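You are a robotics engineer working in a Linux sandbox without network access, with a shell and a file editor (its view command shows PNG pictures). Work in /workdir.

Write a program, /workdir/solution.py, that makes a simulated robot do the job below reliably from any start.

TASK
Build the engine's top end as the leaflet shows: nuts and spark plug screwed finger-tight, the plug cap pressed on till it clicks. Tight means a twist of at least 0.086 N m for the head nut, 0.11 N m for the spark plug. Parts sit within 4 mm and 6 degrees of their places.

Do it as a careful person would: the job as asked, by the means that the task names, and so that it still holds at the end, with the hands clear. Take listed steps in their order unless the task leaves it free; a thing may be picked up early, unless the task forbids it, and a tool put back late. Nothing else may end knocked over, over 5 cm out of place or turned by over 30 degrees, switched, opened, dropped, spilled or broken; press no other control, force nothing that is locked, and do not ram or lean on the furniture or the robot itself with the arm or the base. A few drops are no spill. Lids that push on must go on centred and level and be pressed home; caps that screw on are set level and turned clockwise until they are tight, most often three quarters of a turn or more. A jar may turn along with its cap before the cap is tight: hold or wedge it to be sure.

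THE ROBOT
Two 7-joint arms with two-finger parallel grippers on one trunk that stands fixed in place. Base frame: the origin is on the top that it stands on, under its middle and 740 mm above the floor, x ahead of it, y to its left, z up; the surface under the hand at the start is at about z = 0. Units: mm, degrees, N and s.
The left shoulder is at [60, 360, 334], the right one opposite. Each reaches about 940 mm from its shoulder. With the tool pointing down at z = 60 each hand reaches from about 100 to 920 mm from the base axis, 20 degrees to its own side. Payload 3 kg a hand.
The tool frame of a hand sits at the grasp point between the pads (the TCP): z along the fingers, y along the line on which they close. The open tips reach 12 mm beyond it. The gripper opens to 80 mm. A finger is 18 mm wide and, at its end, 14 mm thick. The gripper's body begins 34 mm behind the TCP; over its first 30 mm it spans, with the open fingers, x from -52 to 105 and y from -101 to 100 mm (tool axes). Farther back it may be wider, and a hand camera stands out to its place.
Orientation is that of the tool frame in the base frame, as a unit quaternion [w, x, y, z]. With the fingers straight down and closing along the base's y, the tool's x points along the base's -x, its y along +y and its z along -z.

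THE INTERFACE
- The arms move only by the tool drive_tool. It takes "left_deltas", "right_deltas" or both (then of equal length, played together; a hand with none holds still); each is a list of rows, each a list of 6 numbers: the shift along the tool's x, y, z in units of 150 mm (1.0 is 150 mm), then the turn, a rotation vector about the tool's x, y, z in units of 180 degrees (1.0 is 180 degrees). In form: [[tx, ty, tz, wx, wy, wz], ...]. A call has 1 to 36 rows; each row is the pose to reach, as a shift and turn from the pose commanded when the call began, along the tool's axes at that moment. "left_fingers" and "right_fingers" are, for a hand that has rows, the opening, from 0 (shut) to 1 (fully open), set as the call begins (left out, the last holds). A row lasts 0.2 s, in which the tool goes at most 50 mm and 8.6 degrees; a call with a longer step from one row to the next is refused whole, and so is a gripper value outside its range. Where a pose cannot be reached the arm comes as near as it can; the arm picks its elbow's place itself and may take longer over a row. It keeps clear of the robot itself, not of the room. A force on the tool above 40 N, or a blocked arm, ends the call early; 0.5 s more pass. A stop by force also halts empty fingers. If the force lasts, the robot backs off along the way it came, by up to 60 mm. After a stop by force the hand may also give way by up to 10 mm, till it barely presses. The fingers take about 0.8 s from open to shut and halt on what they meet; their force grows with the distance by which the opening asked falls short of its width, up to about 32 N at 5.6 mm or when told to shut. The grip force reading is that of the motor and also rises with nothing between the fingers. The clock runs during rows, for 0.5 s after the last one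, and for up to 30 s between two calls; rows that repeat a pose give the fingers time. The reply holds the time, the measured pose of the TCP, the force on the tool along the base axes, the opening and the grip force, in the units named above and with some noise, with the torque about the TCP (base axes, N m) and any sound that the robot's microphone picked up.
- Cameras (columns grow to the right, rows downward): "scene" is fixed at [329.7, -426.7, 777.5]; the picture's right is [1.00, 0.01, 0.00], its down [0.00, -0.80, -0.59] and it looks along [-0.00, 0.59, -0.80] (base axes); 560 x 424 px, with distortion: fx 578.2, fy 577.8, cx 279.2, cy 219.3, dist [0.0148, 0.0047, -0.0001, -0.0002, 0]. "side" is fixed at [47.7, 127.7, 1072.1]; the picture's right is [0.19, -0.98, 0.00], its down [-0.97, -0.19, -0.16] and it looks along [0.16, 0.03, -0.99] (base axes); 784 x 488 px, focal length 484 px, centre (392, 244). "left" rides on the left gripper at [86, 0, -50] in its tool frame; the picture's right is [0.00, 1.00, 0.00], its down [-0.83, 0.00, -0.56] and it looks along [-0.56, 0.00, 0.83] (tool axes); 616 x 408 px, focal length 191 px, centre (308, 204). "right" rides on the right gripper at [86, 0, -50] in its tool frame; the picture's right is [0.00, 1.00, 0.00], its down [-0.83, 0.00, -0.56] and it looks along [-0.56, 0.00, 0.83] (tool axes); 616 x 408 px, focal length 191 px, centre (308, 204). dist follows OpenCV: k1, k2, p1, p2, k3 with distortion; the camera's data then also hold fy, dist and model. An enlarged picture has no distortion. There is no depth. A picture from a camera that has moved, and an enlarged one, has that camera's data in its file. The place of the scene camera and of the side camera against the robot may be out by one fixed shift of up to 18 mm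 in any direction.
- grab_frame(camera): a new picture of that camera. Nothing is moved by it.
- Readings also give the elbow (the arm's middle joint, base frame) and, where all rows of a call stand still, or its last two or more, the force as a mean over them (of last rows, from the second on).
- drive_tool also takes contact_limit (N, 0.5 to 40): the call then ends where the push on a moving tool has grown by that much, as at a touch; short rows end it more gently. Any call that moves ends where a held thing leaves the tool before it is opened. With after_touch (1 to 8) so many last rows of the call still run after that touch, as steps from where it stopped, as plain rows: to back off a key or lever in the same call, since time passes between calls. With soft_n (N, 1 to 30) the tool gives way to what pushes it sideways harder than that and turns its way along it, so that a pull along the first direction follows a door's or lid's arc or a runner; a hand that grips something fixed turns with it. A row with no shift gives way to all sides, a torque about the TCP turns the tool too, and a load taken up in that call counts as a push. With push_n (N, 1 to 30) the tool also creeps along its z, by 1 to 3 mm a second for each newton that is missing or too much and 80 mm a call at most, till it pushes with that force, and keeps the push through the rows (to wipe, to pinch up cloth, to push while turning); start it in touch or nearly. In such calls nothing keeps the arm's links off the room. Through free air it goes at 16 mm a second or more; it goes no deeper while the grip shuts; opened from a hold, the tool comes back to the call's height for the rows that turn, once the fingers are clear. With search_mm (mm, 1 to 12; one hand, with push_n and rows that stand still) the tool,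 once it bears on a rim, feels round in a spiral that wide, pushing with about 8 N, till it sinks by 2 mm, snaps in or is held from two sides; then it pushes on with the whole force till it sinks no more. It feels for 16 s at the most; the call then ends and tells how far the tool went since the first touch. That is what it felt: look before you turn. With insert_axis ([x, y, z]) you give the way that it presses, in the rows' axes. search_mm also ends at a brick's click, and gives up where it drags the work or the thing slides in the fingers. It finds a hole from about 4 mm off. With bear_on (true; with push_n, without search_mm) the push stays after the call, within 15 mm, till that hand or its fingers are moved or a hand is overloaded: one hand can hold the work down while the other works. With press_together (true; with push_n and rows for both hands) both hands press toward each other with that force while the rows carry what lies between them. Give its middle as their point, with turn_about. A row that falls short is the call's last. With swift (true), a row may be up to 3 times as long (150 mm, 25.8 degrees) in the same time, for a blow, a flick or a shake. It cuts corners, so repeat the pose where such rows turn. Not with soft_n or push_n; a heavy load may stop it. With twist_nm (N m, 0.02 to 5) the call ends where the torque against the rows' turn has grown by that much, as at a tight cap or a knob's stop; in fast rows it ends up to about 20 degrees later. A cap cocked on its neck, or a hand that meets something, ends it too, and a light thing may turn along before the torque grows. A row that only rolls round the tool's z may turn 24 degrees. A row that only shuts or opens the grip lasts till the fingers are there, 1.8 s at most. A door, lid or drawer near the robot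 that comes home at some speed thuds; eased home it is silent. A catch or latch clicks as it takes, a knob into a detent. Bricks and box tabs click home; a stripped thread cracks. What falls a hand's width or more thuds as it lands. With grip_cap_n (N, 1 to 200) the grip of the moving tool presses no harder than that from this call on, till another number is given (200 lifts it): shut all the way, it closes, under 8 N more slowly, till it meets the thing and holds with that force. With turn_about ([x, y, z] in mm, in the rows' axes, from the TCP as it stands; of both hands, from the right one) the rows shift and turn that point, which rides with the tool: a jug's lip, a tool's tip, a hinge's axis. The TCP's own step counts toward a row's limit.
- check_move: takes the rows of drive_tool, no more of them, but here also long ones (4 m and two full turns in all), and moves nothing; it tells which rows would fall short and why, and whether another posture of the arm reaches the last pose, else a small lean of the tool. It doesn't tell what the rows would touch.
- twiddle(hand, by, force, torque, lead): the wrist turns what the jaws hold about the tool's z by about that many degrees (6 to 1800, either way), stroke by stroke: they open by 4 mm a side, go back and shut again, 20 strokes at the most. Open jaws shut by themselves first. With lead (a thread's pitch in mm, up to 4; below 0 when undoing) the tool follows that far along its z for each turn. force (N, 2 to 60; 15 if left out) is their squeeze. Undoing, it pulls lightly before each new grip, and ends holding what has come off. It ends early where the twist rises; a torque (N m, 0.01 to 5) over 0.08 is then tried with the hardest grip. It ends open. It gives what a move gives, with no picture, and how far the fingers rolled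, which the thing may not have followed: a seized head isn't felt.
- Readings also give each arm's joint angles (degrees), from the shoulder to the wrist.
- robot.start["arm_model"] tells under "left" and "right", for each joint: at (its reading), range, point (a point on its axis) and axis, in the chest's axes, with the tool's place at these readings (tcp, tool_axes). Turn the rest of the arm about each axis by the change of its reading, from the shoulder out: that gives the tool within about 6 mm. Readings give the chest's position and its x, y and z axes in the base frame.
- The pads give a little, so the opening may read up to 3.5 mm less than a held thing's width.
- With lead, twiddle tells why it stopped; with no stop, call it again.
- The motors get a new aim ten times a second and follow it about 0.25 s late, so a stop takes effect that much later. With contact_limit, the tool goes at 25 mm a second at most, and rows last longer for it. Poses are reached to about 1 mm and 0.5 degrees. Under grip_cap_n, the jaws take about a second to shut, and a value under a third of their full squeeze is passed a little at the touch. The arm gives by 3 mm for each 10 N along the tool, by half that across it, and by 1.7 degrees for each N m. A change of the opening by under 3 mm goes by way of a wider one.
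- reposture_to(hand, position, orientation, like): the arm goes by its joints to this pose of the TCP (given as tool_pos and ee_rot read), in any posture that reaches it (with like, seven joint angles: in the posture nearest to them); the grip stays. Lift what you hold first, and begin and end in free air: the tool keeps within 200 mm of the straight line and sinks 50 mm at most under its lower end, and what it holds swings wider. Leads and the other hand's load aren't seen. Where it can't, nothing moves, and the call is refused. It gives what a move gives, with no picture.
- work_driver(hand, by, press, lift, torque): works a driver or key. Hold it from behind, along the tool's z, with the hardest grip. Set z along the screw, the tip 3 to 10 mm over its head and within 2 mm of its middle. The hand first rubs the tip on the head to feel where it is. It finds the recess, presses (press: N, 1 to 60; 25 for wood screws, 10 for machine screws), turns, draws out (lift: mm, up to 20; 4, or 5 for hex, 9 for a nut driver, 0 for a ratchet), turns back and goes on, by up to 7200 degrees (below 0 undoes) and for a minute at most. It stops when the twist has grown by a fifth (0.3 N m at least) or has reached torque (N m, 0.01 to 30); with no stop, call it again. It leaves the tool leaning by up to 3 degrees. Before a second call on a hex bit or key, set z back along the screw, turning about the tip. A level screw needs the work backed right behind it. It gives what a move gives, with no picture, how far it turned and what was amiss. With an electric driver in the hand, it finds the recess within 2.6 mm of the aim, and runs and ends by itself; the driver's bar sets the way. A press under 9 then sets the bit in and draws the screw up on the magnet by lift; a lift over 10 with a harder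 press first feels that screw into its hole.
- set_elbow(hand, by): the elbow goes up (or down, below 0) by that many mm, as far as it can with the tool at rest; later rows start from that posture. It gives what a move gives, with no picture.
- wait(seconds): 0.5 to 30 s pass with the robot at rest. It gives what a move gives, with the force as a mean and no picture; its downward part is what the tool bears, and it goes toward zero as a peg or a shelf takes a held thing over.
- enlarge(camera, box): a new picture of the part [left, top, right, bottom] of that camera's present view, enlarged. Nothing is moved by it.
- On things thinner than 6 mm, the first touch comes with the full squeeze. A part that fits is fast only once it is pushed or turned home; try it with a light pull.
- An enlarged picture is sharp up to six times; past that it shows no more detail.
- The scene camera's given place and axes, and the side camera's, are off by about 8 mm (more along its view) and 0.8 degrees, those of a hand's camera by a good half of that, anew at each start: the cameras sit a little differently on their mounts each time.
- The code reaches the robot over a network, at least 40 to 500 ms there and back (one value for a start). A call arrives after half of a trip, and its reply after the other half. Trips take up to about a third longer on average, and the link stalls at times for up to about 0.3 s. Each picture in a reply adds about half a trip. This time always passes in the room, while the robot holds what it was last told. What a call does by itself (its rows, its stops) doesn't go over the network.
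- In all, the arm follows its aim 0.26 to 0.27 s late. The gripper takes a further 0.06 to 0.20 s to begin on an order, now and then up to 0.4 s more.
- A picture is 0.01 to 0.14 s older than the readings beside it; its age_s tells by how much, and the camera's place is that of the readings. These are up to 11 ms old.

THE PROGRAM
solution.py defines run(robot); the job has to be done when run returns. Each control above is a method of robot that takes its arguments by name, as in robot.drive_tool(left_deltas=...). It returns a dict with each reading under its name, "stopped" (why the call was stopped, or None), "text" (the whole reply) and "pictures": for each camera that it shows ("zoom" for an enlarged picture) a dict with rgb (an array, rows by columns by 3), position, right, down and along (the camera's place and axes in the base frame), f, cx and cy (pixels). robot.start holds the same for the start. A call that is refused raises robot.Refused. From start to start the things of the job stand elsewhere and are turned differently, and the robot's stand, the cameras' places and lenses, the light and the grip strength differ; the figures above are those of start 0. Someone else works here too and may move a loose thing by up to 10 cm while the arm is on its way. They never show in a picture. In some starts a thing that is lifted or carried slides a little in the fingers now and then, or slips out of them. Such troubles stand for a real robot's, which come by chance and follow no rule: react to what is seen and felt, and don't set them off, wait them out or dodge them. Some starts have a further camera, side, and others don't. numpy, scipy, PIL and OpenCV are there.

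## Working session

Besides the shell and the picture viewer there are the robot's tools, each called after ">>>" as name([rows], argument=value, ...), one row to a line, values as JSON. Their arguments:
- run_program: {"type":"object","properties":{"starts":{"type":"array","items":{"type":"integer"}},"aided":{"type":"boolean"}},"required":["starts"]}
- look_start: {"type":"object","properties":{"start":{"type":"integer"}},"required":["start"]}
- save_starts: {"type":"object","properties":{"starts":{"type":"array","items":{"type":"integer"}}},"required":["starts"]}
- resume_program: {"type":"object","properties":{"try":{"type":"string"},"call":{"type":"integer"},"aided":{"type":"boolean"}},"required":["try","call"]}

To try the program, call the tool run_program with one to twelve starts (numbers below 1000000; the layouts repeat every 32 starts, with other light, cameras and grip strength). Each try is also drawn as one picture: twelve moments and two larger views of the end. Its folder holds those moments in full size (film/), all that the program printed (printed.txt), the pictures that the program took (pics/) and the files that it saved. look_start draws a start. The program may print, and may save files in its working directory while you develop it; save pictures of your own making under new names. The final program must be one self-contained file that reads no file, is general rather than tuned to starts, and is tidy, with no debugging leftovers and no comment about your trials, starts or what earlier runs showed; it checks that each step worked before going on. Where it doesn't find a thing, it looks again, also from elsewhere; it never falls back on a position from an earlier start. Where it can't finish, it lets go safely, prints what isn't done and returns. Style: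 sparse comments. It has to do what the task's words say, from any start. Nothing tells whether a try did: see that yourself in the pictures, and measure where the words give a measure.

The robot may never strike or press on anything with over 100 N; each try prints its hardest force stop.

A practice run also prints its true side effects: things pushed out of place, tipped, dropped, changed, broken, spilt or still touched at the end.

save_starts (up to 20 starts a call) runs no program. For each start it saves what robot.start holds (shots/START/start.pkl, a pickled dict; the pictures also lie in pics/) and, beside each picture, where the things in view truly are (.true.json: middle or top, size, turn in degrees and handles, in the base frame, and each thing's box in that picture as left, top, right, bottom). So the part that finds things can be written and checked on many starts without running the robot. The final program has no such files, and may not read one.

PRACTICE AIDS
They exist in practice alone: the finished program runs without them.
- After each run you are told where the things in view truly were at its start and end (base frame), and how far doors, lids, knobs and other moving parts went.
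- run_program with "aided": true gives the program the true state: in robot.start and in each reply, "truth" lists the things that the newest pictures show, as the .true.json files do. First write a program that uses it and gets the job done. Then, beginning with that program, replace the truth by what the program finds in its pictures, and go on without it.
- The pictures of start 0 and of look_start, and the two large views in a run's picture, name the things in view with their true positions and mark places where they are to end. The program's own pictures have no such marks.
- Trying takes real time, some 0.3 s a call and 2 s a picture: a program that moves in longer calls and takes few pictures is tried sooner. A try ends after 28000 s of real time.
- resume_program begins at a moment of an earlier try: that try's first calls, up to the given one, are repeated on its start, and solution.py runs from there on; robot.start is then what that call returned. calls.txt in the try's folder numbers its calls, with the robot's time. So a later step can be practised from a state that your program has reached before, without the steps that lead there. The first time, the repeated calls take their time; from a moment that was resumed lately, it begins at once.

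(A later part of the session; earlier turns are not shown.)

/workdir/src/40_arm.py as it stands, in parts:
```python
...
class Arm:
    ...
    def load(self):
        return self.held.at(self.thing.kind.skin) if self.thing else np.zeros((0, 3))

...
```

```bash
cd /workdir && cut -c1-210 runs/023_start7/log.txt | head -120
```

```text
[34 50s p10] ready ['left', 'right'] []
[34 50s p10] checkpoint 0
[34 50s p10] ===== reed valve real 65 cpu 11
[34 50s p10] take reed valve right 0 [ 0.  0. 47.] 39 [-171.94 -272.35    0.  ] 0.00
[41 68s p11] confirm reed valve [0.89 0.89] [ 0.26 -0.18  0.1 ]
[45 73s p12] confirm reed valve [0.9] [ 0.   -0.09  0.17]
[46 74s p12] before [ 0.21 -0.34 46.93]
[47 75s p12] gripped 24.00 [0.7 0.5 0.4] [ 0.21 -0.34 47.03]
[50 78s p12] REFUSED reposture_to was refused: it found no way there; nothing moved {'position': array([211.3 , 121.83, 235.96]), 'like': array([ 118.04,    3.03,  -56.67,  135.21, -123.  ,   -9.72, -122.61])} 
[52 81s p12] REFUSED reposture_to was refused: it found no way there; nothing moved {'position': array([340.6 , 223.  , 462.35]), 'like': array([ 109.27,   -3.44,  -50.25,  119.11,  -85.89,    6.27, -101.22])} 
[57 91s p13] in hand [ 1.   -0.23 -0.99  0.32 -0.62  0.19] 1.14 23.80
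[57 91s p13] host [-0.03  0.21  0.19] 0.69 [0. 0. 0.]
[64 101s p13] lowered 0 0.58 [0. 0. 2.] [  0.56   0.45 -23.62] [-0.1  0.4  0.5]
[70 110s p14] inspect reed valve -1.00 [ 0.23  0.24 -0.21] [1.17 1.19 1.28 1.27 1.25 1.21 1.15 1.11 0.55 0.53 0.27 0.24 0.23 0.22 0.13 0.1  0.1 ]
[70 110s p14]   sits [ 0.78  0.76 -0.02  0.   -0.   -0.3 ]
[70 110s p14] truth [(' valve', 0.0, -85.0, 80.0, 90.0, 0)]
[70 110s p14] checkpoint 1
[70 110s p14] ===== dowel real 140 cpu 20
[70 110s p14] take dowel left 0 [ 0.  0. 22.] 24 [102.17  21.55   0.  ] 0.00
[84 137s p15] confirm dowel [1.09 1.09] [-0.57 -0.15 -0.03]
[88 142s p16] confirm dowel [1.23] [-0.13  0.07 -0.01]
[89 143s p16] before [-0.01  0.25 21.55]
[90 144s p16] gripped 9.10 [ 0.4 -0.9  0.4] [-0.01  0.25 21.65]
[96 153s p17] in hand [-0.46  0.96 -0.11  0.99 -1.71  0.  ] 1.09 9.10
[96 153s p17] host [0.17 0.14 0.07] 0.57 [0. 0. 0.]
[101 159s p17] lowered 0 39.20 [0. 0. 2.] [-0.11  0.31 -1.8 ] [-0.3 -0.2  0.7]
[107 167s p17] lowered 1 25.00 [-0.7  0.   0.2] [ -0.62   0.45 -16.  ] [ 0.3  0.5 -0.1]
[116 175s p17] lowered 2 28.30 [ -0.7   0.  -14. ] [ -0.15   0.43 -12.7 ] [ 0.7 -1.6  0. ]
[122 180s p17] lowered 3 30.30 [  0.7  -0.  -10.7] [  0.8    0.72 -10.7 ] [-0.1  3.5  1.3]
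[130 187s p17] lowered 4 32.40 [-0.  -0.7 -8.7] [ 0.51 -0.06 -8.6 ] [4.  1.5 0.2]
[140 197s p17] lowered 5 27.29 [ 0.   0.7 -6.6] [  0.26   0.84 -13.71] [-1.6 -0.3  0. ]
[150 207s p17] lowered 6 24.69 [ -0.7   -0.7  -11.71] [  0.19   0.03 -16.31] [ 6.2 -3.7  0. ]
[157 213s p17] lowered 7 25.90 [  0.7   -0.7  -14.31] [  1.15  -0.5  -15.1 ] [3.3 5.3 0.4]
[165 220s p17] lowered 8 27.39 [ -0.7   0.7 -13.1] [  0.05   0.42 -13.61] [-3.2 -3.5  0. ]
[174 228s p17] lowered 9 28.00 [  0.7    0.7  -11.61] [  0.69   0.44 -13.  ] [-5.3  2.6  1. ]
[183 236s p17] lowered 10 31.09 [ -1.4   0.  -11. ] [-0.13 -0.08 -9.91] [ 1.5 -3.7 -0.1]
[190 243s p17] lowered 11 30.30 [ 1.4  -0.   -7.91] [  1.42  -0.09 -10.7 ] [0.6 4.3 1.3]
[200 254s p17] lowered 12 18.19 [-1.4 -0.7 -8.7] [  0.1    0.14 -22.81] [ 1.2 -0.8  1. ]
[208 260s p17] lowered 13 20.59 [ -0.7    0.   -20.81] [  1.67   0.28 -20.41] [ 0.3 -2.   0.6]
[218 270s p17] lowered 14 19.49 [  0.7   -0.   -18.41] [  2.37   0.48 -21.51] [0.6 0.8 0.8]
[226 277s p17] lowered 15 21.69 [ -0.    -0.7  -19.51] [  2.15   0.35 -19.31] [ 5.3  1.4 -0.3]
[235 285s p17] lowered 16 22.58 [  0.     0.7  -17.31] [  2.12   1.18 -18.42] [ 0.8 -0.2  1. ]
[243 292s p17] lowered 17 26.39 [ -0.7   -0.7  -16.42] [  1.71   0.52 -14.61] [-0.8 -0.3  0.1]
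[252 300s p17] lowered 18 27.89 [  0.7   -0.7  -12.61] [  2.72   0.2  -13.11] [3.2 5.1 0.6]
[261 308s p17] lowered 19 28.28 [ -0.7    0.7  -11.11] [  1.82   1.12 -12.72] [-4.3 -2.4  1. ]
[270 317s p17] lowered 20 20.79 [  0.7    0.7  -10.72] [  2.59   0.66 -20.21] [ 0.5 -0.1  0.1]
[279 328s p17] lowered 21 -0.32 [ -1.4    0.   -18.21] [  1.85   0.94 -41.32] [ 0.3 -0.3  0.7]
[285 338s p18] inspect dowel 0.00 [ 0.19 -0.12  0.01] [-0.03  0.25  0.46  0.5   0.44  0.25  0.09  0.03 -0.04 -0.1   0.08 -0.08 -0.15 -0.16 -0.1  -0.11 -0.21]
[285 338s p18]   sits [ 0.2  -0.16 -0.    0.    0.   -0.  ]
[285 338s p18] truth [(' dowel', -23.0, 23.0, 102.0, 45.0, 0), (' dowel', 94.0, -7.0, 9.0, 20.0, 0)]
[285 338s p18] checkpoint 2
[285 338s p18] ===== dowel real 466 cpu 28
[285 338s p18] take dowel left 30 [ 0.  0. 17.] 24 [94.16 -7.45  0.  ] 0.00
[291 351s p19] confirm dowel [0.99 0.99] [ 0.37  0.28 -0.03]
[296 356s p20] confirm dowel [1.22] [-0.02  0.08 -0.05]
[298 358s p20] before [-8.83  0.21 14.98]
[299 360s p20] gripped 9.10 [-0.7 -0.2  0.9] [-8.77  0.14 15.01]
[304 367s p21] in hand [-0.2  -0.27  0.06 -0.14  0.34 -0.  ] 0.82 9.10
[304 367s p21] host [-0.03 -0.32  0.02] 0.53 [0. 0. 0.]
[311 374s p21] lowered 0 39.04 [0. 0. 2.] [-0.3  -0.11 -1.96] [-0.3 -0.5  0.7]
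[322 384s p21] lowered 1 37.84 [-0.7  -0.    0.04] [ 0.11 -0.15 -3.16] [-0.1 -1.4 -1.9]
[330 396s p21] lowered 2 0.44 [ 0.7   0.   -1.16] [  1.07   0.46 -40.56] [0.  0.3 0.6]
[337 407s p22] inspect dowel 1.00 [ 0.04 -0.05 -0.05] [ 0.41  0.31  0.36  0.51  0.53  0.42  0.22 -0.07 -0.13 -0.16  0.11  0.1   0.11  0.08  0.03 -0.02 -0.07]
[337 407s p22]   sits [-0.36  0.35  0.   -0.   -0.   -0.  ]
[337 407s p22] truth [(' dowel', -23.0, 23.0, 102.0, 45.0, 0), (' dowel', -23.0, -23.0, 102.0, -94.0, 0)]
[337 407s p22] checkpoint 3
[337 407s p22] ===== base gasket real 551 cpu 32
[337 407s p22] take base gasket right -10 [ 2.  0. 11.] 77 [-74.75 244.62  18.  ] 0.00
[351 440s p22] REFUSED reposture_to was refused: it found no way there; nothing moved {'position': array([245.02, 398.02,  98.4 ]), 'like': array([ 38.33,  76.39,  64.78,  69.46, -69.59,  62.44,  12.  ])} right
[352 443s p22] NOTE drive_tool None ["right hand out of reach, approached as far as the arm can: row 11 (row 11: the arm would meet the robot's body; short by 5.0 mm and 0.0 degrees)"]
[353 444s p22] NOTE drive_tool None ["right hand out of reach, approached as far as the arm can: row 1 (row 1: the arm would meet the robot's body; short by 18.0 mm and 1.0 degrees)"]
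[353 444s p22] the right hand fell short of [245. 398.  98.]
[353 444s p22] take base gasket right 10 [ 2.  0. 11.] 77 [-74.75 244.62  18.  ] 0.00
[357 451s p22] REFUSED reposture_to was refused: it found no way there; nothing moved {'position': array([245.02, 398.02,  98.4 ]), 'like': array([  38.33,   76.38,   64.77,   69.47,  -69.58,   62.43, -168.  ])
[358 453s p22] NOTE drive_tool None ["right hand out of reach, approached as far as the arm can: row 10 (row 10: the arm would meet the robot's body; short by 0.0 mm and 4.0 degrees)"]
[359 454s p22] NOTE drive_tool None ["right hand out of reach, approached as far as the arm can: row 1 (row 1: the arm would meet the robot's body; short by 0.0 mm and 6.0 degrees)"]
[360 454s p23] confirm base gasket [0.86 0.86] [ 0.1  -0.56  0.9 ]
[361 455s p23] NOTE drive_tool None ["right hand out of reach, approached as far as the arm can: row 1 (row 1: the arm would meet the robot's body; short by 10.0 mm and 6.0 degrees)"]
[362 456s p23] NOTE drive_tool None ["right hand out of reach, approached as far as the arm can: row 1 (row 1: the arm would meet the robot's body; short by 5.0 mm and 1.0 degrees)"]
[364 457s p24] confirm base gasket [1.] [0.09 0.2  0.45]
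[364 457s p24] moved 1.41 [ 0.5   0.76 70.2 ]
[365 458s p24] NOTE drive_tool None ["right hand out of reach, approached as far as the arm can: row 1 (row 1: the arm would meet the robot's body; short by 1.0 mm and 6.0 degrees)"]
[365 458s p24] take base gasket right 10 [28.  0.  9.] 77 [-74.56 244.26  19.35] 0.01
[370 464s p24] REFUSED reposture_to was refused: it found no way there; nothing moved {'position': array([245.2 , 371.65,  97.75]), 'like': array([  43.01,   60.01,   44.08,   80.4 ,  -46.91,   48.08, -172.  ])
[371 468s p24] NOTE drive_tool None ["right hand out of reach, approached as far as the arm can: row 11 (row 11: the arm would meet the robot's body; short by 5.0 mm and 0.0 degrees)"]
[372 468s p24] NOTE drive_tool None ["right hand out of reach, approached as far as the arm can: row 1 (row 1: the arm would meet the robot's body; short by 18.0 mm and 2.0 degrees)"]
[372 468s p24] the right hand fell short of [245. 372.  98.]
[372 468s p24] take base gasket right -10 [28.  0.  9.] 77 [-74.56 244.26  19.35] 0.01
[377 477s p24] REFUSED reposture_to was refused: it found no way there; nothing moved {'position': array([245.2 , 371.65,  97.75]), 'like': array([ 43.01,  60.01,  44.08,  80.39, -46.91,  48.08,   8.  ])} right
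[378 480s p24] NOTE drive_tool None ["right hand out of reach, approached as far as the arm can: row 9 (row 9: the arm would meet the robot's body; short by 9.0 mm and 5.0 degrees)"]
[379 480s p24] NOTE drive_tool None ["right hand out of reach, approached as far as the arm can: row 1 (row 1: the arm would meet the robot's body; short by 9.0 mm and 5.0 degrees)"]
[379 480s p24] the right hand fell short of [245. 372.  98.]
[379 480s p24] take base gasket right 20 [-28.   0.   9.] 77 [-74.56 244.26  19.35] 0.01
[383 488s p24] REFUSED reposture_to was refused: it found no way there; nothing moved {'position': array([245.22, 427.66,  97.75]), 'like': array([  41.03,   74.35,   57.24,   69.04,  -66.  ,   47.39, -168.  ])
[384 488s p24] REFUSED drive_tool was refused: row 1 steps farther than a row can; nothing moved {} None [(array([ 16. , -10. ,   3.6, 110. ,   0.7,  80. ,  19.5]), array([536.6, 186.6, 467.1])), (array([ 38.7,
[384 488s p24] drive_tool was refused: row 1 steps farther than a row can; nothing moved
[384 488s p24] take base gasket right -20 [-28.   0.   9.] 77 [-74.56 244.26  19.35] 0.01
[387 495s p24] REFUSED reposture_to was refused: it found no way there; nothing moved {'position': array([245.22, 427.66,  97.75]), 'like': array([ 41.03,  74.35,  57.25,  69.04, -66.01,  47.4 ,  12.  ])} right
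[388 498s p24] NOTE drive_tool None ["right hand out of reach, approached as far as the arm can: row 11 (row 11: the arm would meet the robot's body; short by 3.0 mm and 1.0 degrees)"]
[389 499s p24] NOTE drive_tool None ["right hand out of reach, approached as far as the arm can: row 1 (row 1: the arm would meet the robot's body; short by 18.0 mm and 6.0 degrees)"]
[389 499s p24] the right hand fell short of [245. 428.  98.]
[389 499s p24] take base gasket left 10 [ 0. 28.  9.] 77 [-74.56 244.26  19.35] 0.01
[399 521s p25] confirm base gasket [0.94 0.94] [-0.08  0.8  -0.47]
[403 526s p26] confirm base gasket [1.06] [-0.14  0.03 -0.11]
[404 527s p26] before [-29.02   0.09   4.15]
[405 529s p26] gripped 61.80 [0.2 0.  0. ] [-29.02   0.09   4.15]
[412 540s p27] in hand [ 0.17  0.07  0.17  0.27 -0.03 -0.07] 1.13 61.80
[412 540s p27] host [ 0.13 -0.22  0.09] 0.59 [0. 0. 0.]
[419 552s p27] lowered 0 -0.44 [0. 0. 2.] [  0.22  -0.17 -38.44] [-0.5  0.5 -0.1]
[425 561s p28] inspect base gasket 1.00 [-0.11 -0.41 -0.2 ] [0.   0.66 0.74 0.74 0.74 0.74 0.73 0.71 0.69 0.67 0.23 0.11 0.1  0.08 0.05 0.09 0.08]
[425 561s p28]   sits [-0.39  0.01  0.01 -0.   -0.   -0.1 ]
[425 561s p28] truth [('gasket', 0.0, -0.0, 102.0, 0.0, 0)]
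[425 561s p28] checkpoint 4
[425 561s p28] ===== barrel real 696 cpu 63
[425 561s p28] take barrel right 0 [ 0.  0. 68.] 80 [-160.54   -6.05    0.  ] 0.00
[433 577s p29] confirm barrel [0.87 0.87] [ 0.83 -0.5   0.81]
[437 582s p30] confirm barrel [0.87] [-0.11  0.04  0.13]
[438 583s p30] before [-0.1   0.07 67.77]
[439 585s p30] gripped 65.80 [-0.6  0.3  0.6] [-0.15  0.29 67.87]
[444 593s p31] in hand [ 1.24 -0.27 -0.53 -0.05  0.41 -0.02] 0.94 65.80
```

```bash
cd /workdir && cut -c1-170 runs/023_start0/log.txt | sed -n 1,75p; ls runs/023_start0 runs/023_start0/pics | head -30
```

```text
[35 50s p10] ready ['left', 'right'] []
[35 50s p10] checkpoint 0
[35 50s p10] ===== reed valve real 63 cpu 10
[35 50s p10] take reed valve right 0 [ 0.  0. 47.] 39 [-152.51 -117.13    0.  ] 0.00
[40 62s p11] confirm reed valve [1. 1.] [-0.43  0.19 -0.08]
[44 66s p12] confirm reed valve [0.98] [-0.    0.04  0.13]
[50 72s p12] before [ 0.32  0.57 47.22]
[51 73s p12] gripped 23.50 [-0.2  0.2  0.3] [ 0.39  0.79 47.21]
[57 84s p13] in hand [-0.46 -0.16 -1.57 -0.72 -0.57  0.05] 1.25 23.50
[57 84s p13] host [ 0.16 -0.11 -0.06] 0.65 [0. 0. 0.]
[66 92s p13] lowered 0 24.01 [0. 0. 2.] [ 0.84 -0.18 -0.19] [0.4 0.1 0.7]
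[72 99s p13] lowered 1 23.71 [-0.7   0.    1.81] [-0.8  -0.86 -0.49] [-0.8 -0.1  0.5]
[78 104s p13] lowered 2 23.21 [ 0.7  -0.    1.51] [ 0.82 -0.02 -0.99] [0.2 0.5 0.9]
[88 114s p13] lowered 3 23.71 [ 0.   -0.7   1.01] [ 0.38 -0.1  -0.49] [ 0.3 -0.2  0.3]
[95 120s p13] lowered 4 23.41 [-0.    0.7   1.51] [ 0.14  0.72 -0.79] [-1.   0.  -0.3]
[99 124s p13] lowered 5 23.61 [-0.7  -0.7   1.21] [-0.16 -0.68 -0.59] [0.4 0.8 0.8]
[109 133s p13] lowered 6 23.51 [ 0.7  -0.7   1.41] [ 0.68 -0.   -0.69] [-0.3  0.4  0.4]
[114 138s p13] lowered 7 23.41 [-0.7   0.7   1.31] [-0.54  1.66 -0.79] [-0.6 -0.2  0.5]
[123 145s p13] lowered 8 23.41 [0.7  0.7  1.21] [ 0.96  0.96 -0.79] [0.1 0.3 1. ]
[131 152s p13] lowered 9 23.71 [-1.4   0.    1.21] [-0.24  0.26 -0.49] [0.1 0.3 1.1]
[139 159s p13] lowered 10 23.21 [ 1.4  -0.    1.51] [ 1.52  0.58 -0.99] [0.3 0.7 0.6]
[149 168s p13] lowered 11 23.51 [-1.4  -0.7   1.01] [-1.24 -0.44 -0.69] [ 0.3 -1.1  0.4]
[155 174s p13] lowered 12 23.31 [ 1.4  -0.7   1.31] [ 1.08 -1.2  -0.89] [0.5 0.4 0.7]
[161 180s p13] lowered 13 23.31 [-1.4   0.7   1.11] [-1.16  0.62 -0.89] [0.9 0.  0.5]
[171 189s p13] lowered 14 23.21 [1.4  0.7  1.11] [ 1.36  1.46 -0.99] [ 0.6  0.6 -0.5]
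[180 197s p13] lowered 15 23.51 [ 0.   -1.4   1.01] [ 0.46 -2.34 -0.69] [ 0.4  1.  -0.3]
[185 202s p13] lowered 16 23.81 [-2.1   0.    1.31] [-2.9  -0.06 -0.39] [-0.3  0.3  1.2]
[195 211s p13] lowered 17 23.31 [ 2.1  -0.    1.61] [ 2.3  -0.66 -0.89] [-0.3  0.  -0.2]
[205 220s p13] lowered 18 23.21 [-0.    1.4   1.11] [ 0.52  0.58 -0.99] [0.  0.1 0.8]
[213 227s p13] lowered 19 23.41 [-0.7  -1.4   1.01] [-0.34 -0.44 -0.79] [-0.2 -0.6  0.6]
[223 236s p13] lowered 20 23.41 [ 0.7  -1.4   1.21] [ 1.16 -1.64 -0.79] [-0.7 -0.2  1.4]
[229 242s p13] lowered 21 23.51 [-0.7   1.4   1.21] [-0.46  1.02 -0.69] [-0.4  1.1  0.3]
[239 251s p13] lowered 22 23.31 [0.7  1.4  1.31] [ 1.82  1.18 -0.89] [-0.2  0.1  0.7]
[245 256s p13] lowered 23 23.51 [-2.1  -0.7   1.11] [-1.22 -1.3  -0.69] [-0.2  0.3  0.4]
[251 262s p13] lowered 24 23.21 [ 2.1  -0.7   1.31] [ 3.08 -1.2  -0.99] [-0.2 -0.4  0.9]
[258 269s p13] lowered 25 23.31 [-2.1   0.7   1.01] [-2.18  0.98 -0.89] [0.5 0.8 1.2]
[268 279s p13] lowered 26 17.21 [2.1  0.7  1.11] [ 2.52  0.58 -6.99] [-0.1 -0.6  1.1]
[278 288s p13] lowered 27 15.21 [-0.7   0.   -4.99] [-0.53 -0.18 -8.99] [ 0.2  4.3 -1.9]
[288 297s p13] lowered 28 16.51 [ 0.7  -0.   -6.99] [-0.06 -0.71 -7.69] [-0.1 -0.4  0.2]
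[298 306s p13] lowered 29 15.01 [ 0.   -0.7  -5.69] [-0.7  -1.69 -9.19] [ 0.5  1.3 -1.5]
[307 314s p13] lowered 30 17.91 [-0.    0.7  -7.19] [-1.19 -0.58 -6.29] [ 0.1 -4.   1.3]
[316 322s p13] lowered 31 15.61 [-0.7  -0.7  -4.29] [-2.21 -1.31 -8.59] [-0.3  0.   0.1]
[326 331s p13] lowered 32 16.31 [ 0.7  -0.7  -6.59] [ 0.05 -1.84 -7.89] [0.4 0.9 0.5]
[336 341s p13] lowered 33 14.43 [-0.7   0.7  -5.89] [-2.84 -1.08 -9.77] [ 0.1 -4.1  0.4]
[346 350s p13] lowered 34 15.22 [-0.7   0.   -7.77] [-2.38 -2.05 -8.98] [-0.5 -0.1 -0.6]
[356 359s p13] lowered 35 14.83 [ 0.7  -0.   -6.98] [-0.92 -2.04 -9.37] [-0.7  0.2 -0.3]
[366 368s p13] lowered 36 15.45 [ 0.   -0.7  -7.37] [-1.32 -2.91 -8.75] [ 0.3 -0.3 -0.2]
[376 377s p13] lowered 37 16.88 [-0.    0.7  -6.75] [-2.21 -1.24 -7.32] [ 0.1 -0.2 -0.9]
[386 386s p13] lowered 38 22.38 [-0.7  -0.7  -5.32] [-2.84 -2.42 -1.82] [0.  0.1 0.4]
[396 396s p13] lowered 39 22.78 [ 0.7  -0.7   0.18] [-1.39 -3.41 -1.42] [-0.8 -0.9  1. ]
[404 403s p13] lowered 40 22.18 [-0.7   0.7   0.58] [-3.09 -1.81 -2.02] [ 0.5 -0.3  0.5]
[410 409s p13] lowered 41 22.38 [ 0.7   0.7  -0.02] [-1.73 -1.29 -1.82] [ 0.2 -0.4  0.8]
[418 416s p13] lowered 42 22.08 [-1.4   0.    0.18] [-3.29 -2.21 -2.12] [-0.2 -1.2  0.9]
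[428 425s p13] lowered 43 23.68 [ 1.4  -0.   -0.12] [-1.09 -2.31 -0.52] [ 0.6 -0.4  0.2]
[436 433s p13] lowered 44 23.38 [-1.4  -0.7   1.48] [-3.53 -2.39 -0.82] [-0.1 -0.2  1.2]
[437 433s p13] FAILED the reed valve does not go in
[437 433s p13] truth [(' valve', 0.0, -83.0, 105.0, -99.0, 8)]
[441 444s p14] in hand [ 1.06 -0.27  1.16 -3.22 -5.76  5.7 ] 0.90 22.70
[443 448s p14] set down 6.50 [-0.4  0.1  0.1]
[445 450s p14] checkpoint 0
[445 450s p14] ===== reed valve real 698 cpu 21
[445 450s p14] take reed valve right 0 [ 0. -0. 47.] 39 [-159.48  -49.14    1.5 ] 0.29
[448 460s p15] confirm reed valve [0.92 0.92] [-2.77  2.23 -0.27]
[454 466s p16] confirm reed valve [1.01] [-0.16 -0.21 -0.51]
[456 468s p16] before [-0.18 -0.11 47.14]
[457 470s p16] gripped 22.70 [ 0.5 -0.2  0.9] [-0.24 -0.18 47.14]
[463 479s p17] in hand [-0.49 -0.6   0.13  0.57 -0.5   1.07] 1.31 22.70
[463 479s p17] host [0.23 0.09 0.04] 0.63 [0. 0. 0.]
[467 483s p17] lowered 0 23.46 [0. 0. 2.] [-0.43 -0.51 -0.74] [-0.3  0.3  1. ]
[472 488s p17] lowered 1 23.57 [-0.7  -0.    1.26] [-0.47 -0.19 -0.63] [-0.8 -0.5  0.6]
[482 500s p17] lowered 2 0.57 [0.7  0.   1.37] [  0.45  -0.13 -23.63] [-1.3 -0.1  0.4]
[486 507s p18] inspect reed valve -1.00 [-0.22  0.37  0.14] [1.11 1.22 1.29 1.26 1.21 1.14 1.07 1.02 0.5  0.48 0.45 0.37 0.21 0.16 0.16 0.13 0.12]
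[486 507s p18]   sits [ 0.36  0.42 -0.03  0.   -0.    0.34]
[486 507s p18] truth [(' valve', 0.0, -85.0, 80.0, -90.0, 0)]
[486 507s p18] checkpoint 1
runs/023_start0:
calls.txt
ck_35_0.pkl
ck_445_0.pkl
ck_486_1.pkl
ck_744_1.pkl
ck_817_2.pkl
film
film.png
log.pkl
log.txt
pics
printed.txt
solution.py

runs/023_start0/pics:
000_left.json
000_left.png
000_right.json
000_right.png
000_scene.json
000_scene.png
000_side.json
000_side.png
001_scene.json
001_scene.png
002_zoom.json
002_zoom.png
003_zoom.json
003_zoom.png
```

```bash
cd /workdir && grep -n "search_mm\|soft_n\|push_n" *.py runs/*/solution.py | cut -c1-220 | grep -v "in options" | head -20; ls runs | tr '\n' ' '; cat runs/023_start0/calls.txt | sed -n 58,72p | cut -c1-300
```

```text
probe.py:53:        r=arm.drive(np.zeros((rows,6)),push_n=n,search_mm=mm);st(cell,arm,r,f' search: foot {foot()}')
runs/012_start26/solution.py:1074:        r=arm.drive(np.zeros((rows,6)),push_n=n,search_mm=mm);st(cell,arm,r,f' search: foot {foot()}')
runs/017_start26/solution.py:1075:        r=arm.drive(np.zeros((rows,6)),push_n=n,search_mm=mm);st(cell,arm,r,f' search: foot {foot()}')
003_start0 004_start0 005_start29 007_start0 008_start7 009_start26 010_start12 011_start12 012_start26 013_start26 014_start26 015_start26 016_start26 017_start26 018_start26 019_start14 019_start4 019_start61 019_start9 020_start1 020_start10 020_start11 020_start13 020_start16 020_start19 020_start22 020_start27 020_start28 020_start31 020_start5 020_start61 021_start0 021_start12 021_start2 021_start26 021_start3 021_start7 022_start0 022_start12 022_start2 023_start0 023_start12 023_start2 023_start26 023_start3 023_start7 58 84.8 s drive_tool
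59 85.6 s drive_tool
60 86.4 s drive_tool
61 87.2 s drive_tool
62 88.0 s drive_tool
63 88.8 s drive_tool
64 90.2 s drive_tool
65 91.3 s drive_tool
66 92.5 s drive_tool
67 93.4 s drive_tool
68 94.2 s drive_tool
69 95.0 s drive_tool
70 96.4 s drive_tool
71 97.5 s drive_tool
72 98.6 s drive_tool
```

```bash
cd /workdir && cat shots/0/pics/000_scene.true.json | python3 -c "
import json,sys
d=json.load(sys.stdin)
for t in d['things']: print(t)
print([k for k in d if k!='things'])
" | cut -c1-420
```

```text
{'name': 'hollow dowel', 'centre': [92.0, 183.0, 8.0], 'size': [10.0, 10.0, 16.0], 'yaw': 31.0, 'tilt': 0, 'foot_top_z': [0.0, 16.0], 'box': [136, 194, 143, 205]}
{'name': 'hollow dowel', 'centre': [128.0, -33.0, 8.0], 'size': [10.0, 10.0, 16.0], 'yaw': 69.0, 'tilt': 0, 'foot_top_z': [0.0, 16.0], 'box': [139, 311, 148, 322]}
{'name': 'base gasket', 'centre': [245.0, 400.0, 19.0], 'size': [63.0, 63.0, 2.0], 'yaw': -90.0, 'tilt': 0, 'foot_top_z': [18.0, 20.0], 'box': [219, 94, 253, 117]}
{'name': 'head gasket', 'centre': [245.0, 300.0, 19.0], 'size': [63.0, 63.0, 2.0], 'yaw': -90.0, 'tilt': 0, 'foot_top_z': [18.0, 20.0], 'box': [214, 131, 252, 157]}
{'name': 'cylinder barrel', 'centre': [239.0, 516.0, 33.0], 'size': [98.0, 90.0, 66.0], 'yaw': -159.0, 'tilt': 0, 'foot_top_z': [0.0, 66.0], 'box': [207, 35, 265, 90]}
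{'name': 'cylinder head', 'centre': [402.0, 352.0, 12.0], 'size': [98.0, 66.0, 24.0], 'yaw': 76.0, 'tilt': 0, 'foot_top_z': [0.0, 24.0], 'box': [297, 102, 341, 151]}
{'name': 'reed valve', 'centre': [167.0, 38.0, 25.0], 'size': [46.0, 36.0, 50.0], 'yaw': 95.0, 'tilt': 0, 'foot_top_z': [0.0, 50.0], 'box': [161, 252, 185, 285]}
{'name': 'head nut', 'centre': [427.0, 130.0, 9.0], 'size': [15.0, 13.0, 18.0], 'yaw': 156.0, 'tilt': 0, 'foot_top_z': [0.0, 18.0], 'box': [336, 217, 346, 231]}
{'name': 'head nut', 'centre': [298.0, -20.0, 9.0], 'size': [15.0, 13.0, 18.0], 'yaw': -155.0, 'tilt': 0, 'foot_top_z': [0.0, 18.0], 'box': [255, 300, 265, 315]}
{'name': 'head nut', 'centre': [207.0, -15.0, 9.0], 'size': [15.0, 13.0, 18.0], 'yaw': -167.0, 'tilt': 0, 'foot_top_z': [0.0, 18.0], 'box': [193, 297, 205, 311]}
{'name': 'head nut', 'centre': [265.0, -132.0, 9.0], 'size': [15.0, 13.0, 18.0], 'yaw': -38.0, 'tilt': 0, 'foot_top_z': [0.0, 18.0], 'box': [229, 374, 241, 389]}
{'name': 'spark plug', 'centre': [402.0, 225.0, 36.0], 'size': [24.0, 21.0, 72.0], 'yaw': -83.0, 'tilt': 0, 'foot_top_z': [0.0, 73.0], 'box': [317, 152, 331, 185]}
{'name': 'plug cap', 'centre': [284.0, 28.0, 25.0], 'size': [20.0, 20.0, 49.0], 'yaw': 165.0, 'tilt': 0, 'foot_top_z': [0.0, 49.0], 'box': [244, 262, 258, 288]}
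{'name': 'top end leaflet', 'centre': [598.0, 147.0, 133.0], 'size': [420.0, 193.0, 265.0], 'yaw': -88.0, 'tilt': 0, 'foot_top_z': [0.0, 265.0], 'box': [369, 56, 573, 339]}
['time_s']
```

```bash
cd /workdir && cat probe.py | cut -c1-240; grep -h "search" runs/01[2-8]*/printed.txt | cut -c1-400; for r in 012 017; do echo == $r; cut -c1-260 runs/${r}_start26/printed.txt | head -40; done
```

```text
def run(robot):
    try: probe(robot)
    finally: dump()
def extra(r): return [l[:200] for l in r['text'].split('\n') if not l.startswith(('left_','right_','chest','time_s','left joints','right joints','hardest','stops so'))]
def st(cell,arm,r,tag):
    say(cell,tag,'p',arm.engine.local(arm.pose.p),'F',arm.read('wrist_force'),'T',arm.read('ft_torque'),'w',arm.opening,arm.read('gripper_force'),'|',extra(r))
NAMES={'hollow dowel':'dowel','cylinder barrel':'barrel','cylinder head':'head','head nut':'nut'}
def probe(robot):
    cell=restore(robot)
    if cell is None:
        cell=Cell(robot);aided(cell);cell.step=0
        for arm in cell.arms[::-1]:
            TAG[0]='cal';t=time.time()
            V=cell.calibrate(arm);f=cell.solve_mount(arm,V)
            say(cell,arm.side,np.array(f),arm.mount.p,rotvec(arm.mount.R),arm.engine.p,arm.engine.yaw,time.time()-t)
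        checkpoint(cell,'cal')
    P=Planner(cell);E=cell.engine
    def fetch(name,x,y,z0,z1,yaws,lean=40):
        thing=[t for t in cell.things if t.kind.name==name and t.pose.p[2]<40][0];k=thing.kind;TAG[0]='pick '+name
        while True:
            arm,grip,goal=P.choose(thing,[(0,[E@upright((x,y,z),a) for z in (z0,z1)]) for a in yaws],lean)
            G=thing.pose@grip.pose
            arm.grip(grip.opening);cell.go(arm,[G@Pose((0,0,-HOVER)),G])
            v=cell.look(arm,thing.middle,k.size*1.2+10)
            if match(k.shape,[v],[thing.pose],2)[0]>.2: break
            cell.look(arm)
            t=min([t for t in cell.state['truth'] if NAMES.get(t['name'],t['name'])==name],key=lambda t:norm(t['centre']-thing.middle))
            thing.pose=upright(t['centre'][:2]+[t['foot_top_z'][0]],t['yaw'])@Pose((0,12*(name=='barrel'),0));say(cell,'moved',t)
        x=adjust(k.shape,[v],lambda x,v:nudged(thing.pose,x),[3,3,.3,.01,.01,3],[1.5,.8,.4,.25]);thing.pose=nudged(thing.pose,x);note(v,k.name,thing.pose)
        G=thing.pose@grip.pose
        say(cell,name,arm.side,grip.lean,'seen',x)
        arm.move(G+Z*3,contact_limit=8);arm.settle(G,.5);say(cell,' at',arm.pose.p-G.p)
        r=arm.grip(0);st(cell,arm,r,' grip')
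        held=arm.pose.inv@thing.pose
        cell.things.remove(thing);arm.load=held.at(k.skin)
        r=arm.shift(Z*50,hold=3);st(cell,arm,r,' lifted');say(cell,arm.read('mean force'))
        TAG[0]='align '+name
        goal=[arm.engine@E.inv@g for g in goal]
        cell.go(arm,[g@held.inv for g in goal])
        v=cell.look(arm,(arm.pose@held).p+Z*(k.top/2-8),k.size+40)
        s,f=cell.register(v,ENGINE,arm.engine,1);say(cell,'  reg',s,f);note(v,'ENGINE',arm.engine+s)
        tool=arm.pose
        x=adjust(k.shape,[v],lambda x,v:tool@nudged(held,x,np.zeros(3)),[2,2,2,2,3,3 if k.period else .01],[1.5,.8,.4,.25,.2])
        held=nudged(held,x,np.zeros(3));note(v,name,tool@held);say(cell,'  inhand',x,match(k.shape,[v],[tool@held],.3))
        return arm,thing,held,goal[0]+s
    def tool_at(z): return (goal+Z*(z-arm.engine.local(goal.p)[2]))@held.inv
    def foot(): return arm.engine.local((arm.pose@held).p)
    def down(z,step=6,**kw):
        r=arm.move(tool_at(z),step,**kw);st(cell,arm,r,f' to {z}: foot {foot()}');return r['stopped']
    def align(z):
        arm.settle(tool_at(z));say(cell,'  aligned',foot())
    def search(mm=3,n=8,rows=5):
        r=arm.drive(np.zeros((rows,6)),push_n=n,search_mm=mm);st(cell,arm,r,f' search: foot {foot()}')
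    def shot(): cell.look(arm,(arm.pose@held).p+Z*thing.kind.top/2,thing.kind.size+40)
    def release(z,by=8):
        TAG[0]='after '+thing.kind.name;shot()
        r=arm.grip(min(80,thing.kind.width+by));st(cell,arm,r,' open');arm.load=np.zeros((0,3))
        r=arm.move(arm.aim@Pose((0,0,-60)));st(cell,arm,r,' up')
        thing.pose=E@arm.engine.inv@(goal+Z*(z-arm.engine.local(goal.p)[2]));cell.things.append(thing)
        cell.look(arm,thing.middle,thing.kind.size+60);tell()
    def tell():
        print([(t['name'],t['centre'],t['yaw'],t['tilt']) for t in cell.state['truth'] if norm(np.array(t['centre'][:2])-cell.engine.p[:2])<100 and t['centre'][2]>50])
    while cell.step<STOP:
        n=cell.step
        if n==0:
            arm,thing,held,goal=fetch('reed valve',0,POCKET_Y,86,53,(90,270));align(80)
            if down(50,contact_limit=6) and foot()[2]>60: search()
            release(53)
        if n in(1,2):
            arm,thing,held,goal=fetch('dowel',*STUDS[2*n-2],207,186,range(0,360,30));align(203)
            if down(186,contact_limit=5): search()
            release(93)
        if n in(3,5):
            arm,thing,held,goal=fetch('base gasket' if n==3 else 'head gasket',0,0,207,165,range(0,360,90));align(203)
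            if down(162,contact_limit=5) and foot()[2]>190: search()
            release(100 if n==3 else 168)
        if n==4:
            arm,thing,held,goal=fetch('barrel',0,0,207,102,[-90]);align(203)
            for z in (180,140,120,98):
                if down(z,contact_limit=8): search(3,12);break
            release(102,14)
        if n==6:
            arm,thing,held,goal=fetch('head',0,0,207,170,(90,270));align(203)
            if down(166,contact_limit=6): search(3,12)
            release(170,14)
        if n in (7,8):
            for a in cell.arms: a.base=arm_base(a.shoulder)
            arm,thing,held,goal=fetch('nut',*STUDS[n-7],207,196,range(0,360,30),0);align(203)
            down(190,contact_limit=4);shot();tell()
            if n==8:
                r=arm.grip(22);st(cell,arm,r,' open');cell.call('wait',seconds=1);shot();tell()
            for by in (180,360,720,1800,1800):
                r=cell.call('twiddle',hand=arm.side,by=by,lead=1.25,torque=0.11,force=15);arm.check_aim(0);st(cell,arm,r,f' twiddle {by}');shot();tell()
                if 'twist' in r['text']: break
            release(190)
        if n==9:
            arm,thing,held,goal=fetch('spark plug',0,0,207,180,range(0,360,30),0);align(193)
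            down(175,contact_limit=4);shot();tell()
            for by in (180,360,720,1800,1800):
                r=cell.call('twiddle',hand=arm.side,by=by,lead=1.25,torque=0.14,force=15);arm.check_aim(0);st(cell,arm,r,f' twiddle {by}');shot();tell()
                if 'twist' in r['text']: break
            release(178)
        if n==10:
            arm,thing,held,goal=fetch('plug cap',0,0,258,215,range(0,360,30),0);align(254)
            down(200,contact_limit=4);shot();tell()
            for i in range(8):
                r=arm.shift(Z*-1.5,hold=2);st(cell,arm,r,f' press {foot()}');tell()
                if arm.force[2]>30 or 'click' in r['text']: break
            release(215)
        cell.step+=1;checkpoint(cell,str(cell.step))
STOP=11
[176]  search: foot [-22.27 -23.18 150.79] p [-22.81 -23.2  167.24] F [ 0.4 -0.7 -0.9] T [-0.03 -0.03  0.03] w 8.7 39.5 | ['the left tool went since the first touch: [0.1, -0.1, 0.3]', 'stopped in row 5 (left hand): the force on the tool passed its limit at 40 N (the readings are from after the stop); the commanded pose is now the measured one']
[336]  search: foot [ -1.13   1.05 166.59] p [ -1.39   2.08 183.44] F [ 1.5 -3.5  1.8] T [ 0.06 -0.2  -0.03] w 66.1 39.1 | ['the left tool went since the first touch: [-1.1, 0.4, -0.3]']
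== 012
[19] right [0.59 0.62 0.55 0.53 0.59] [  1.79  -4.   -11.22] [-0.32  0.31  0.18] [320.89 154.85  -0.05] 0.11309793497990198 15.71948790550232
[49] left [0.56 0.62 0.54 0.57 0.6 ] [-0.73 -0.42 -1.8 ] [-0.36 -0.06  0.34] [320.49 155.72  -0.44] 0.05632330569363492 19.726240634918213
checkpoint 31 cal
[66] reed valve right 0 seen [ 1.21 -0.49 -0.16 -0.    0.    0.17]
[72]  at [ 0.39 -0.01 -0.24]
[73]  grip p [151.63   8.45  44.65] F [-0.4 -0.3  0.3] T [0.02 0.   0.01] w 23.8 38.9 | []
[75]  lifted p [150.83   8.25  94.25] F [ 0.3  1.4 -0.2] T [ 0.    0.02 -0.01] w 23.8 38.6 | []
[75] [-0.02  0.07 -0.24]
[84]   reg [-0.37 -0.06  0.09] 0.44511493931496837
[84]   inhand [ 1.87 -0.48 -0.06  0.05 -0.77 -0.83] [0.58]
[86]   aligned [ -0.47 -85.27  79.79]
[88]  to 50: foot [ -0.26 -85.07  53.79] p [ -1.85 -83.35  98.45] F [-0.8 -0.5  0.6] T [ 0.04 -0.03  0.  ] w 23.7 39.1 | ["stopped in row 6 (right hand): the force on the tool changed by as much as was asked; the commanded pose now lies on the row's line, as f
[89]  open p [ -1.75 -83.25  98.35] F [-0.2  1.  -0.2] T [ 0.02 -0.01  0.  ] w 32.5 0.0 | []
[91]  up p [ -2.75 -83.55 158.45] F [0.3 0.5 0.3] T [-0.02  0.01 -0.05] w 32.5 0.0 | []
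[('reed valve', [320.0, 70.0, 79.0], -90.0, 0)]
checkpoint 59 1
[102] dowel right 0 seen [ 1.16  0.14 -0.03  0.    0.    0.03]
[105]  at [ -0.26   0.16 102.93]
[106]  grip p [-146.84   71.74  118.95] F [0.5 0.7 0. ] T [ 0.02 -0.05 -0.01] w 0.0 30.2 | []
[108]  lifted p [-146.54   72.24  168.65] F [0.3 1.1 0.6] T [ 0.    0.01 -0.01] w 0.0 30.6 | []
[108] [ 0.18 -0.24  0.52]
[116]   reg [0.39 0.14 0.22] 0.6180356358481794
[116]   inhand [-0.07  0.18 -0.07  0.05  0.42 -0.  ] [0.1]
[121]   aligned [-23.73  22.57 202.79]
[123]  to 186: foot [-22.63  22.07 186.19] p [-21.64  22.59 305.05] F [ 0.5 -0.4 -0.1] T [-0.03 -0.02  0.02] w 0.0 29.9 | []
[124]  open p [-21.74  22.59 305.25] F [ 0.6  0.2 -0.3] T [-0.03  0.01  0.04] w 18.1 0.1 | []
[125]  up p [-23.14  22.29 365.45] F [-0.5 -0.3  0.6] T [0.02 0.02 0.02] w 18.1 0.1 | []
[('reed valve', [320.0, 70.0, 79.0], -90.0, 0)]
checkpoint 89 2
[142] dowel left 0 seen [ 0.67  0.32 -0.04  0.    0.   -0.09]
[146]  at [ 0.13 -0.02  0.34]
[148]  grip p [ -84.02 -332.34   16.64] F [0.  0.3 0.8] T [0. 0. 0.] w 8.8 39.7 | []
[150]  lifted p [ -84.52 -332.04   66.84] F [ 0.3 -0.1  0.4] T [ 0.01 -0.01 -0.02] w 8.8 38.6 | []
[150] [-0.16  0.26  0.21]
[160]   reg [-0.    0.01 -0.  ] 0.5271486037452806
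[160]   inhand [-0.53 -0.06  0.22  0.15  0.76 -0.  ] [0.42]
[165]   aligned [-22.87 -23.28 202.89]
[166]  to 186: foot [-23.17 -22.18 200.59] p [-23.71 -22.2  217.04] F [ 0.1 -0.9  0.1] T [0.   0.02 0.03] w 8.7 39.5 | ["stopped in row 2 (left hand): the force on the tool changed by as much as was asked; the commanded pose now lies on the row's line, as far 
[176]  search: foot [-22.27 -23.18 150.79] p [-22.81 -23.2  167.24] F [ 0.4 -0.7 -0.9] T [-0.03 -0.03  0.03] w 8.7 39.5 | ['the left tool went since the first touch: [0.1, -0.1, 0.3]', 'stopped in row 5 (left hand): the force on the tool passed its limit at 40
[177]  open p [-22.71 -23.3  166.94] F [-0.2  0.3  0.6] T [0.   0.01 0.01] w 18.0 0.2 | []
== 017
[352] nut right 0 seen [ 0.37  0.21 -0.03  0.   -0.   -0.64]
[356]  at [ 0.33 -0.11 -0.07]
[357]  grip p [  -5.53 -175.74   17.05] F [ 0.  -0.4  0.4] T [ 0.02 -0.04 -0.04] w 12.4 38.9 | []
[359]  lifted p [  -5.13 -175.44   66.65] F [ 0.3 -0.5 -0.5] T [-0.01  0.    0.02] w 12.4 39.1 | []
[359] [-0.3  -0.19  0.33]
[369]   reg [0.05 0.33 0.04] 0.14184522330438104
[369]   inhand [-1.47 -0.92 -0.13  0.32  1.4   1.61] [0.62]
[370]   aligned [-23.27  23.29 203.08]
[371]  to 190: foot [-23.    22.69 199.08] p [-24.74  23.29 215.95] F [ 1.  -0.4  0.6] T [-0.05  0.02 -0.03] w 12.4 39.2 | ["stopped in row 3 (right hand): the force on the tool changed by as much as was asked; the commanded pose now lies on the row's line, as
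[('hollow dowel', [297.0, 132.0, 101.0], -112.0, 0), ('cylinder barrel', [309.0, 155.0, 133.0], -90.0, 0), ('cylinder head', [319.0, 156.0, 178.0], 90.0, 0), ('reed valve', [320.0, 70.0, 79.0], -90.0, 0), ('head nut', [297.0, 178.0, 208.0], 2.0, 0)]
[387]  twiddle 180 p [-23.64  23.09 215.65] F [ 0.1  0.3 -0.5] T [-0.01  0.01 -0.01] w 21.9 0.1 | ['fingers rolled: 180.0', 'strokes: 2']
[('hollow dowel', [297.0, 132.0, 101.0], -112.0, 0), ('cylinder barrel', [309.0, 155.0, 133.0], -90.0, 0), ('cylinder head', [319.0, 156.0, 178.0], 90.0, 0), ('reed valve', [320.0, 70.0, 79.0], -90.0, 0), ('head nut', [297.0, 178.0, 208.0], -178.0, 0)]
[416]  twiddle 360 p [-24.64  23.39 214.45] F [-0.3  1.3  0.3] T [0.   0.01 0.02] w 21.9 0.0 | ['fingers rolled: 360.0', 'strokes: 3']
[('hollow dowel', [297.0, 132.0, 101.0], -112.0, 0), ('cylinder barrel', [309.0, 155.0, 133.0], -90.0, 0), ('cylinder head', [319.0, 156.0, 178.0], 90.0, 0), ('reed valve', [320.0, 70.0, 79.0], -90.0, 0), ('head nut', [297.0, 178.0, 207.0], -179.0, 0)]
[468]  twiddle 720 p [-23.64  23.19 211.65] F [-0.8  0.   0.1] T [-0.01  0.01 -0.01] w 21.9 0.1 | ['fingers rolled: 720.0', 'strokes: 5']
[('hollow dowel', [297.0, 132.0, 101.0], -112.0, 0), ('cylinder barrel', [309.0, 155.0, 133.0], -90.0, 0), ('cylinder head', [319.0, 156.0, 178.0], 90.0, 0), ('reed valve', [320.0, 70.0, 79.0], -90.0, 0), ('head nut', [297.0, 178.0, 205.0], -179.0, 0)]
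[543]  twiddle 1800 p [-23.74  23.49 208.85] F [ 0.1 -0.3 -0.2] T [-0.02  0.01  0.  ] w 21.6 0.1 | ['fingers rolled: 880.0', 'strokes: 8', 'stopped: the twist at the wrist rose to the torque asked for']
[('hollow dowel', [297.0, 132.0, 101.0], -112.0, 0), ('cylinder barrel', [309.0, 155.0, 133.0], -90.0, 0), ('cylinder head', [319.0, 156.0, 178.0], 90.0, 0), ('reed valve', [320.0, 70.0, 79.0], -90.0, 0), ('head nut', [297.0, 178.0, 202.0], 2.0, 0)]
[544]  open p [-23.74  23.49 208.85] F [-0.2  0.2  0.4] T [ 0.03 -0.01  0.01] w 21.6 0.0 | []
[546]  up p [-25.14  22.9  269.75] F [ 0.   0.1 -0.9] T [-0.01  0.01  0.01] w 21.6 0.1 | []
[('hollow dowel', [297.0, 132.0, 101.0], -112.0, 0), ('cylinder barrel', [309.0, 155.0, 133.0], -90.0, 0), ('cylinder head', [319.0, 156.0, 178.0], 90.0, 0), ('reed valve', [320.0, 70.0, 79.0], -90.0, 0), ('head nut', [297.0, 178.0, 202.0], 2.0, 0)]
checkpoint 268 8
[553] nut right 0 seen [ 0.69 -0.31 -0.01  0.   -0.   -0.25]
[559]  at [ 0.11 -0.09  0.71]
[560]  grip p [-136.28 -198.09   17.55] F [-0.6  0.3  1.4] T [0.01 0.   0.02] w 12.4 38.6 | []
[562]  lifted p [-137.18 -198.58   67.05] F [-0.6  0.1 -0.1] T [-0.01 -0.02  0.  ] w 12.4 39.6 | []
[562] [-0.29 -0.23 -0.05]
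[569]   reg [-0.03 -0.23 -0.03] 0.19453528317918908
[569]   inhand [-0.16 -0.54 -0.19 -0.04  1.2  -0.32] [0.57]
[572]   aligned [ 22.72 -23.02 202.53]
[574]  to 190: foot [ 22.92 -23.52 199.33] p [ 23.17 -23.1  216.65] F [ 0.   0.7 -0.2] T [-0.03  0.01 -0.01] w 12.4 38.6 | ["stopped in row 3 (right hand): the force on the tool changed by as much as was asked; the commanded pose now lies on the row's line, as
[('hollow dowel', [297.0, 132.0, 101.0], -112.0, 0), ('cylinder barrel', [309.0, 155.0, 133.0], -90.0, 0), ('cylinder head', [319.0, 156.0, 178.0], 90.0, 0), ('reed valve', [320.0, 70.0, 79.0], -90.0, 0), ('head nut', [297.0, 178.0, 202.0], 2.0, 0), ('head nut
[575]  open p [ 23.17 -23.1  216.65] F [ 0.1  0.2 -0.4] T [ 0.03 -0.02 -0.01] w 21.6 0.0 | []
[('hollow dowel', [297.0, 132.0, 101.0], -112.0, 0), ('cylinder barrel', [309.0, 155.0, 133.0], -90.0, 0), ('cylinder head', [319.0, 156.0, 178.0], 90.0, 0), ('reed valve', [320.0, 70.0, 79.0], -90.0, 0), ('head nut', [297.0, 178.0, 202.0], 2.0, 0), ('head nut
[593]  twiddle 180 p [ 22.37 -22.8  215.85] F [-0.2  0.   0. ] T [ 0.02 -0.03  0.01] w 21.7 0.0 | ['fingers rolled: 180.0', 'strokes: 2']
[('hollow dowel', [297.0, 132.0, 101.0], -112.0, 0), ('cylinder barrel', [309.0, 155.0, 133.0], -90.0, 0), ('cylinder head', [319.0, 156.0, 178.0], 90.0, 0), ('reed valve', [320.0, 70.0, 79.0], -90.0, 0), ('head nut', [297.0, 178.0, 202.0], 2.0, 0), ('head nut
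[621]  twiddle 360 p [ 21.67 -22.9  214.35] F [ 0.  -0.7  0.9] T [ 0.02 -0.01 -0.01] w 21.7 0.0 | ['fingers rolled: 360.0', 'strokes: 3']
[('hollow dowel', [297.0, 132.0, 101.0], -112.0, 0), ('cylinder barrel', [309.0, 155.0, 133.0], -90.0, 0), ('cylinder head', [319.0, 156.0, 178.0], 90.0, 0), ('reed valve', [320.0, 70.0, 79.0], -90.0, 0), ('head nut', [297.0, 178.0, 202.0], 2.0, 0), ('head nut
[671]  twiddle 720 p [ 21.87 -23.1  211.55] F [ 0.2  0.  -0.6] T [ 0.03 -0.01 -0.01] w 21.8 0.1 | ['fingers rolled: 720.0', 'strokes: 5']
[('hollow dowel', [297.0, 132.0, 101.0], -112.0, 0), ('cylinder barrel', [309.0, 155.0, 133.0], -90.0, 0), ('cylinder head', [319.0, 156.0, 178.0], 90.0, 0), ('reed valve', [320.0, 70.0, 79.0], -90.0, 0), ('head nut', [297.0, 178.0, 202.0], 2.0, 0), ('head nut
```

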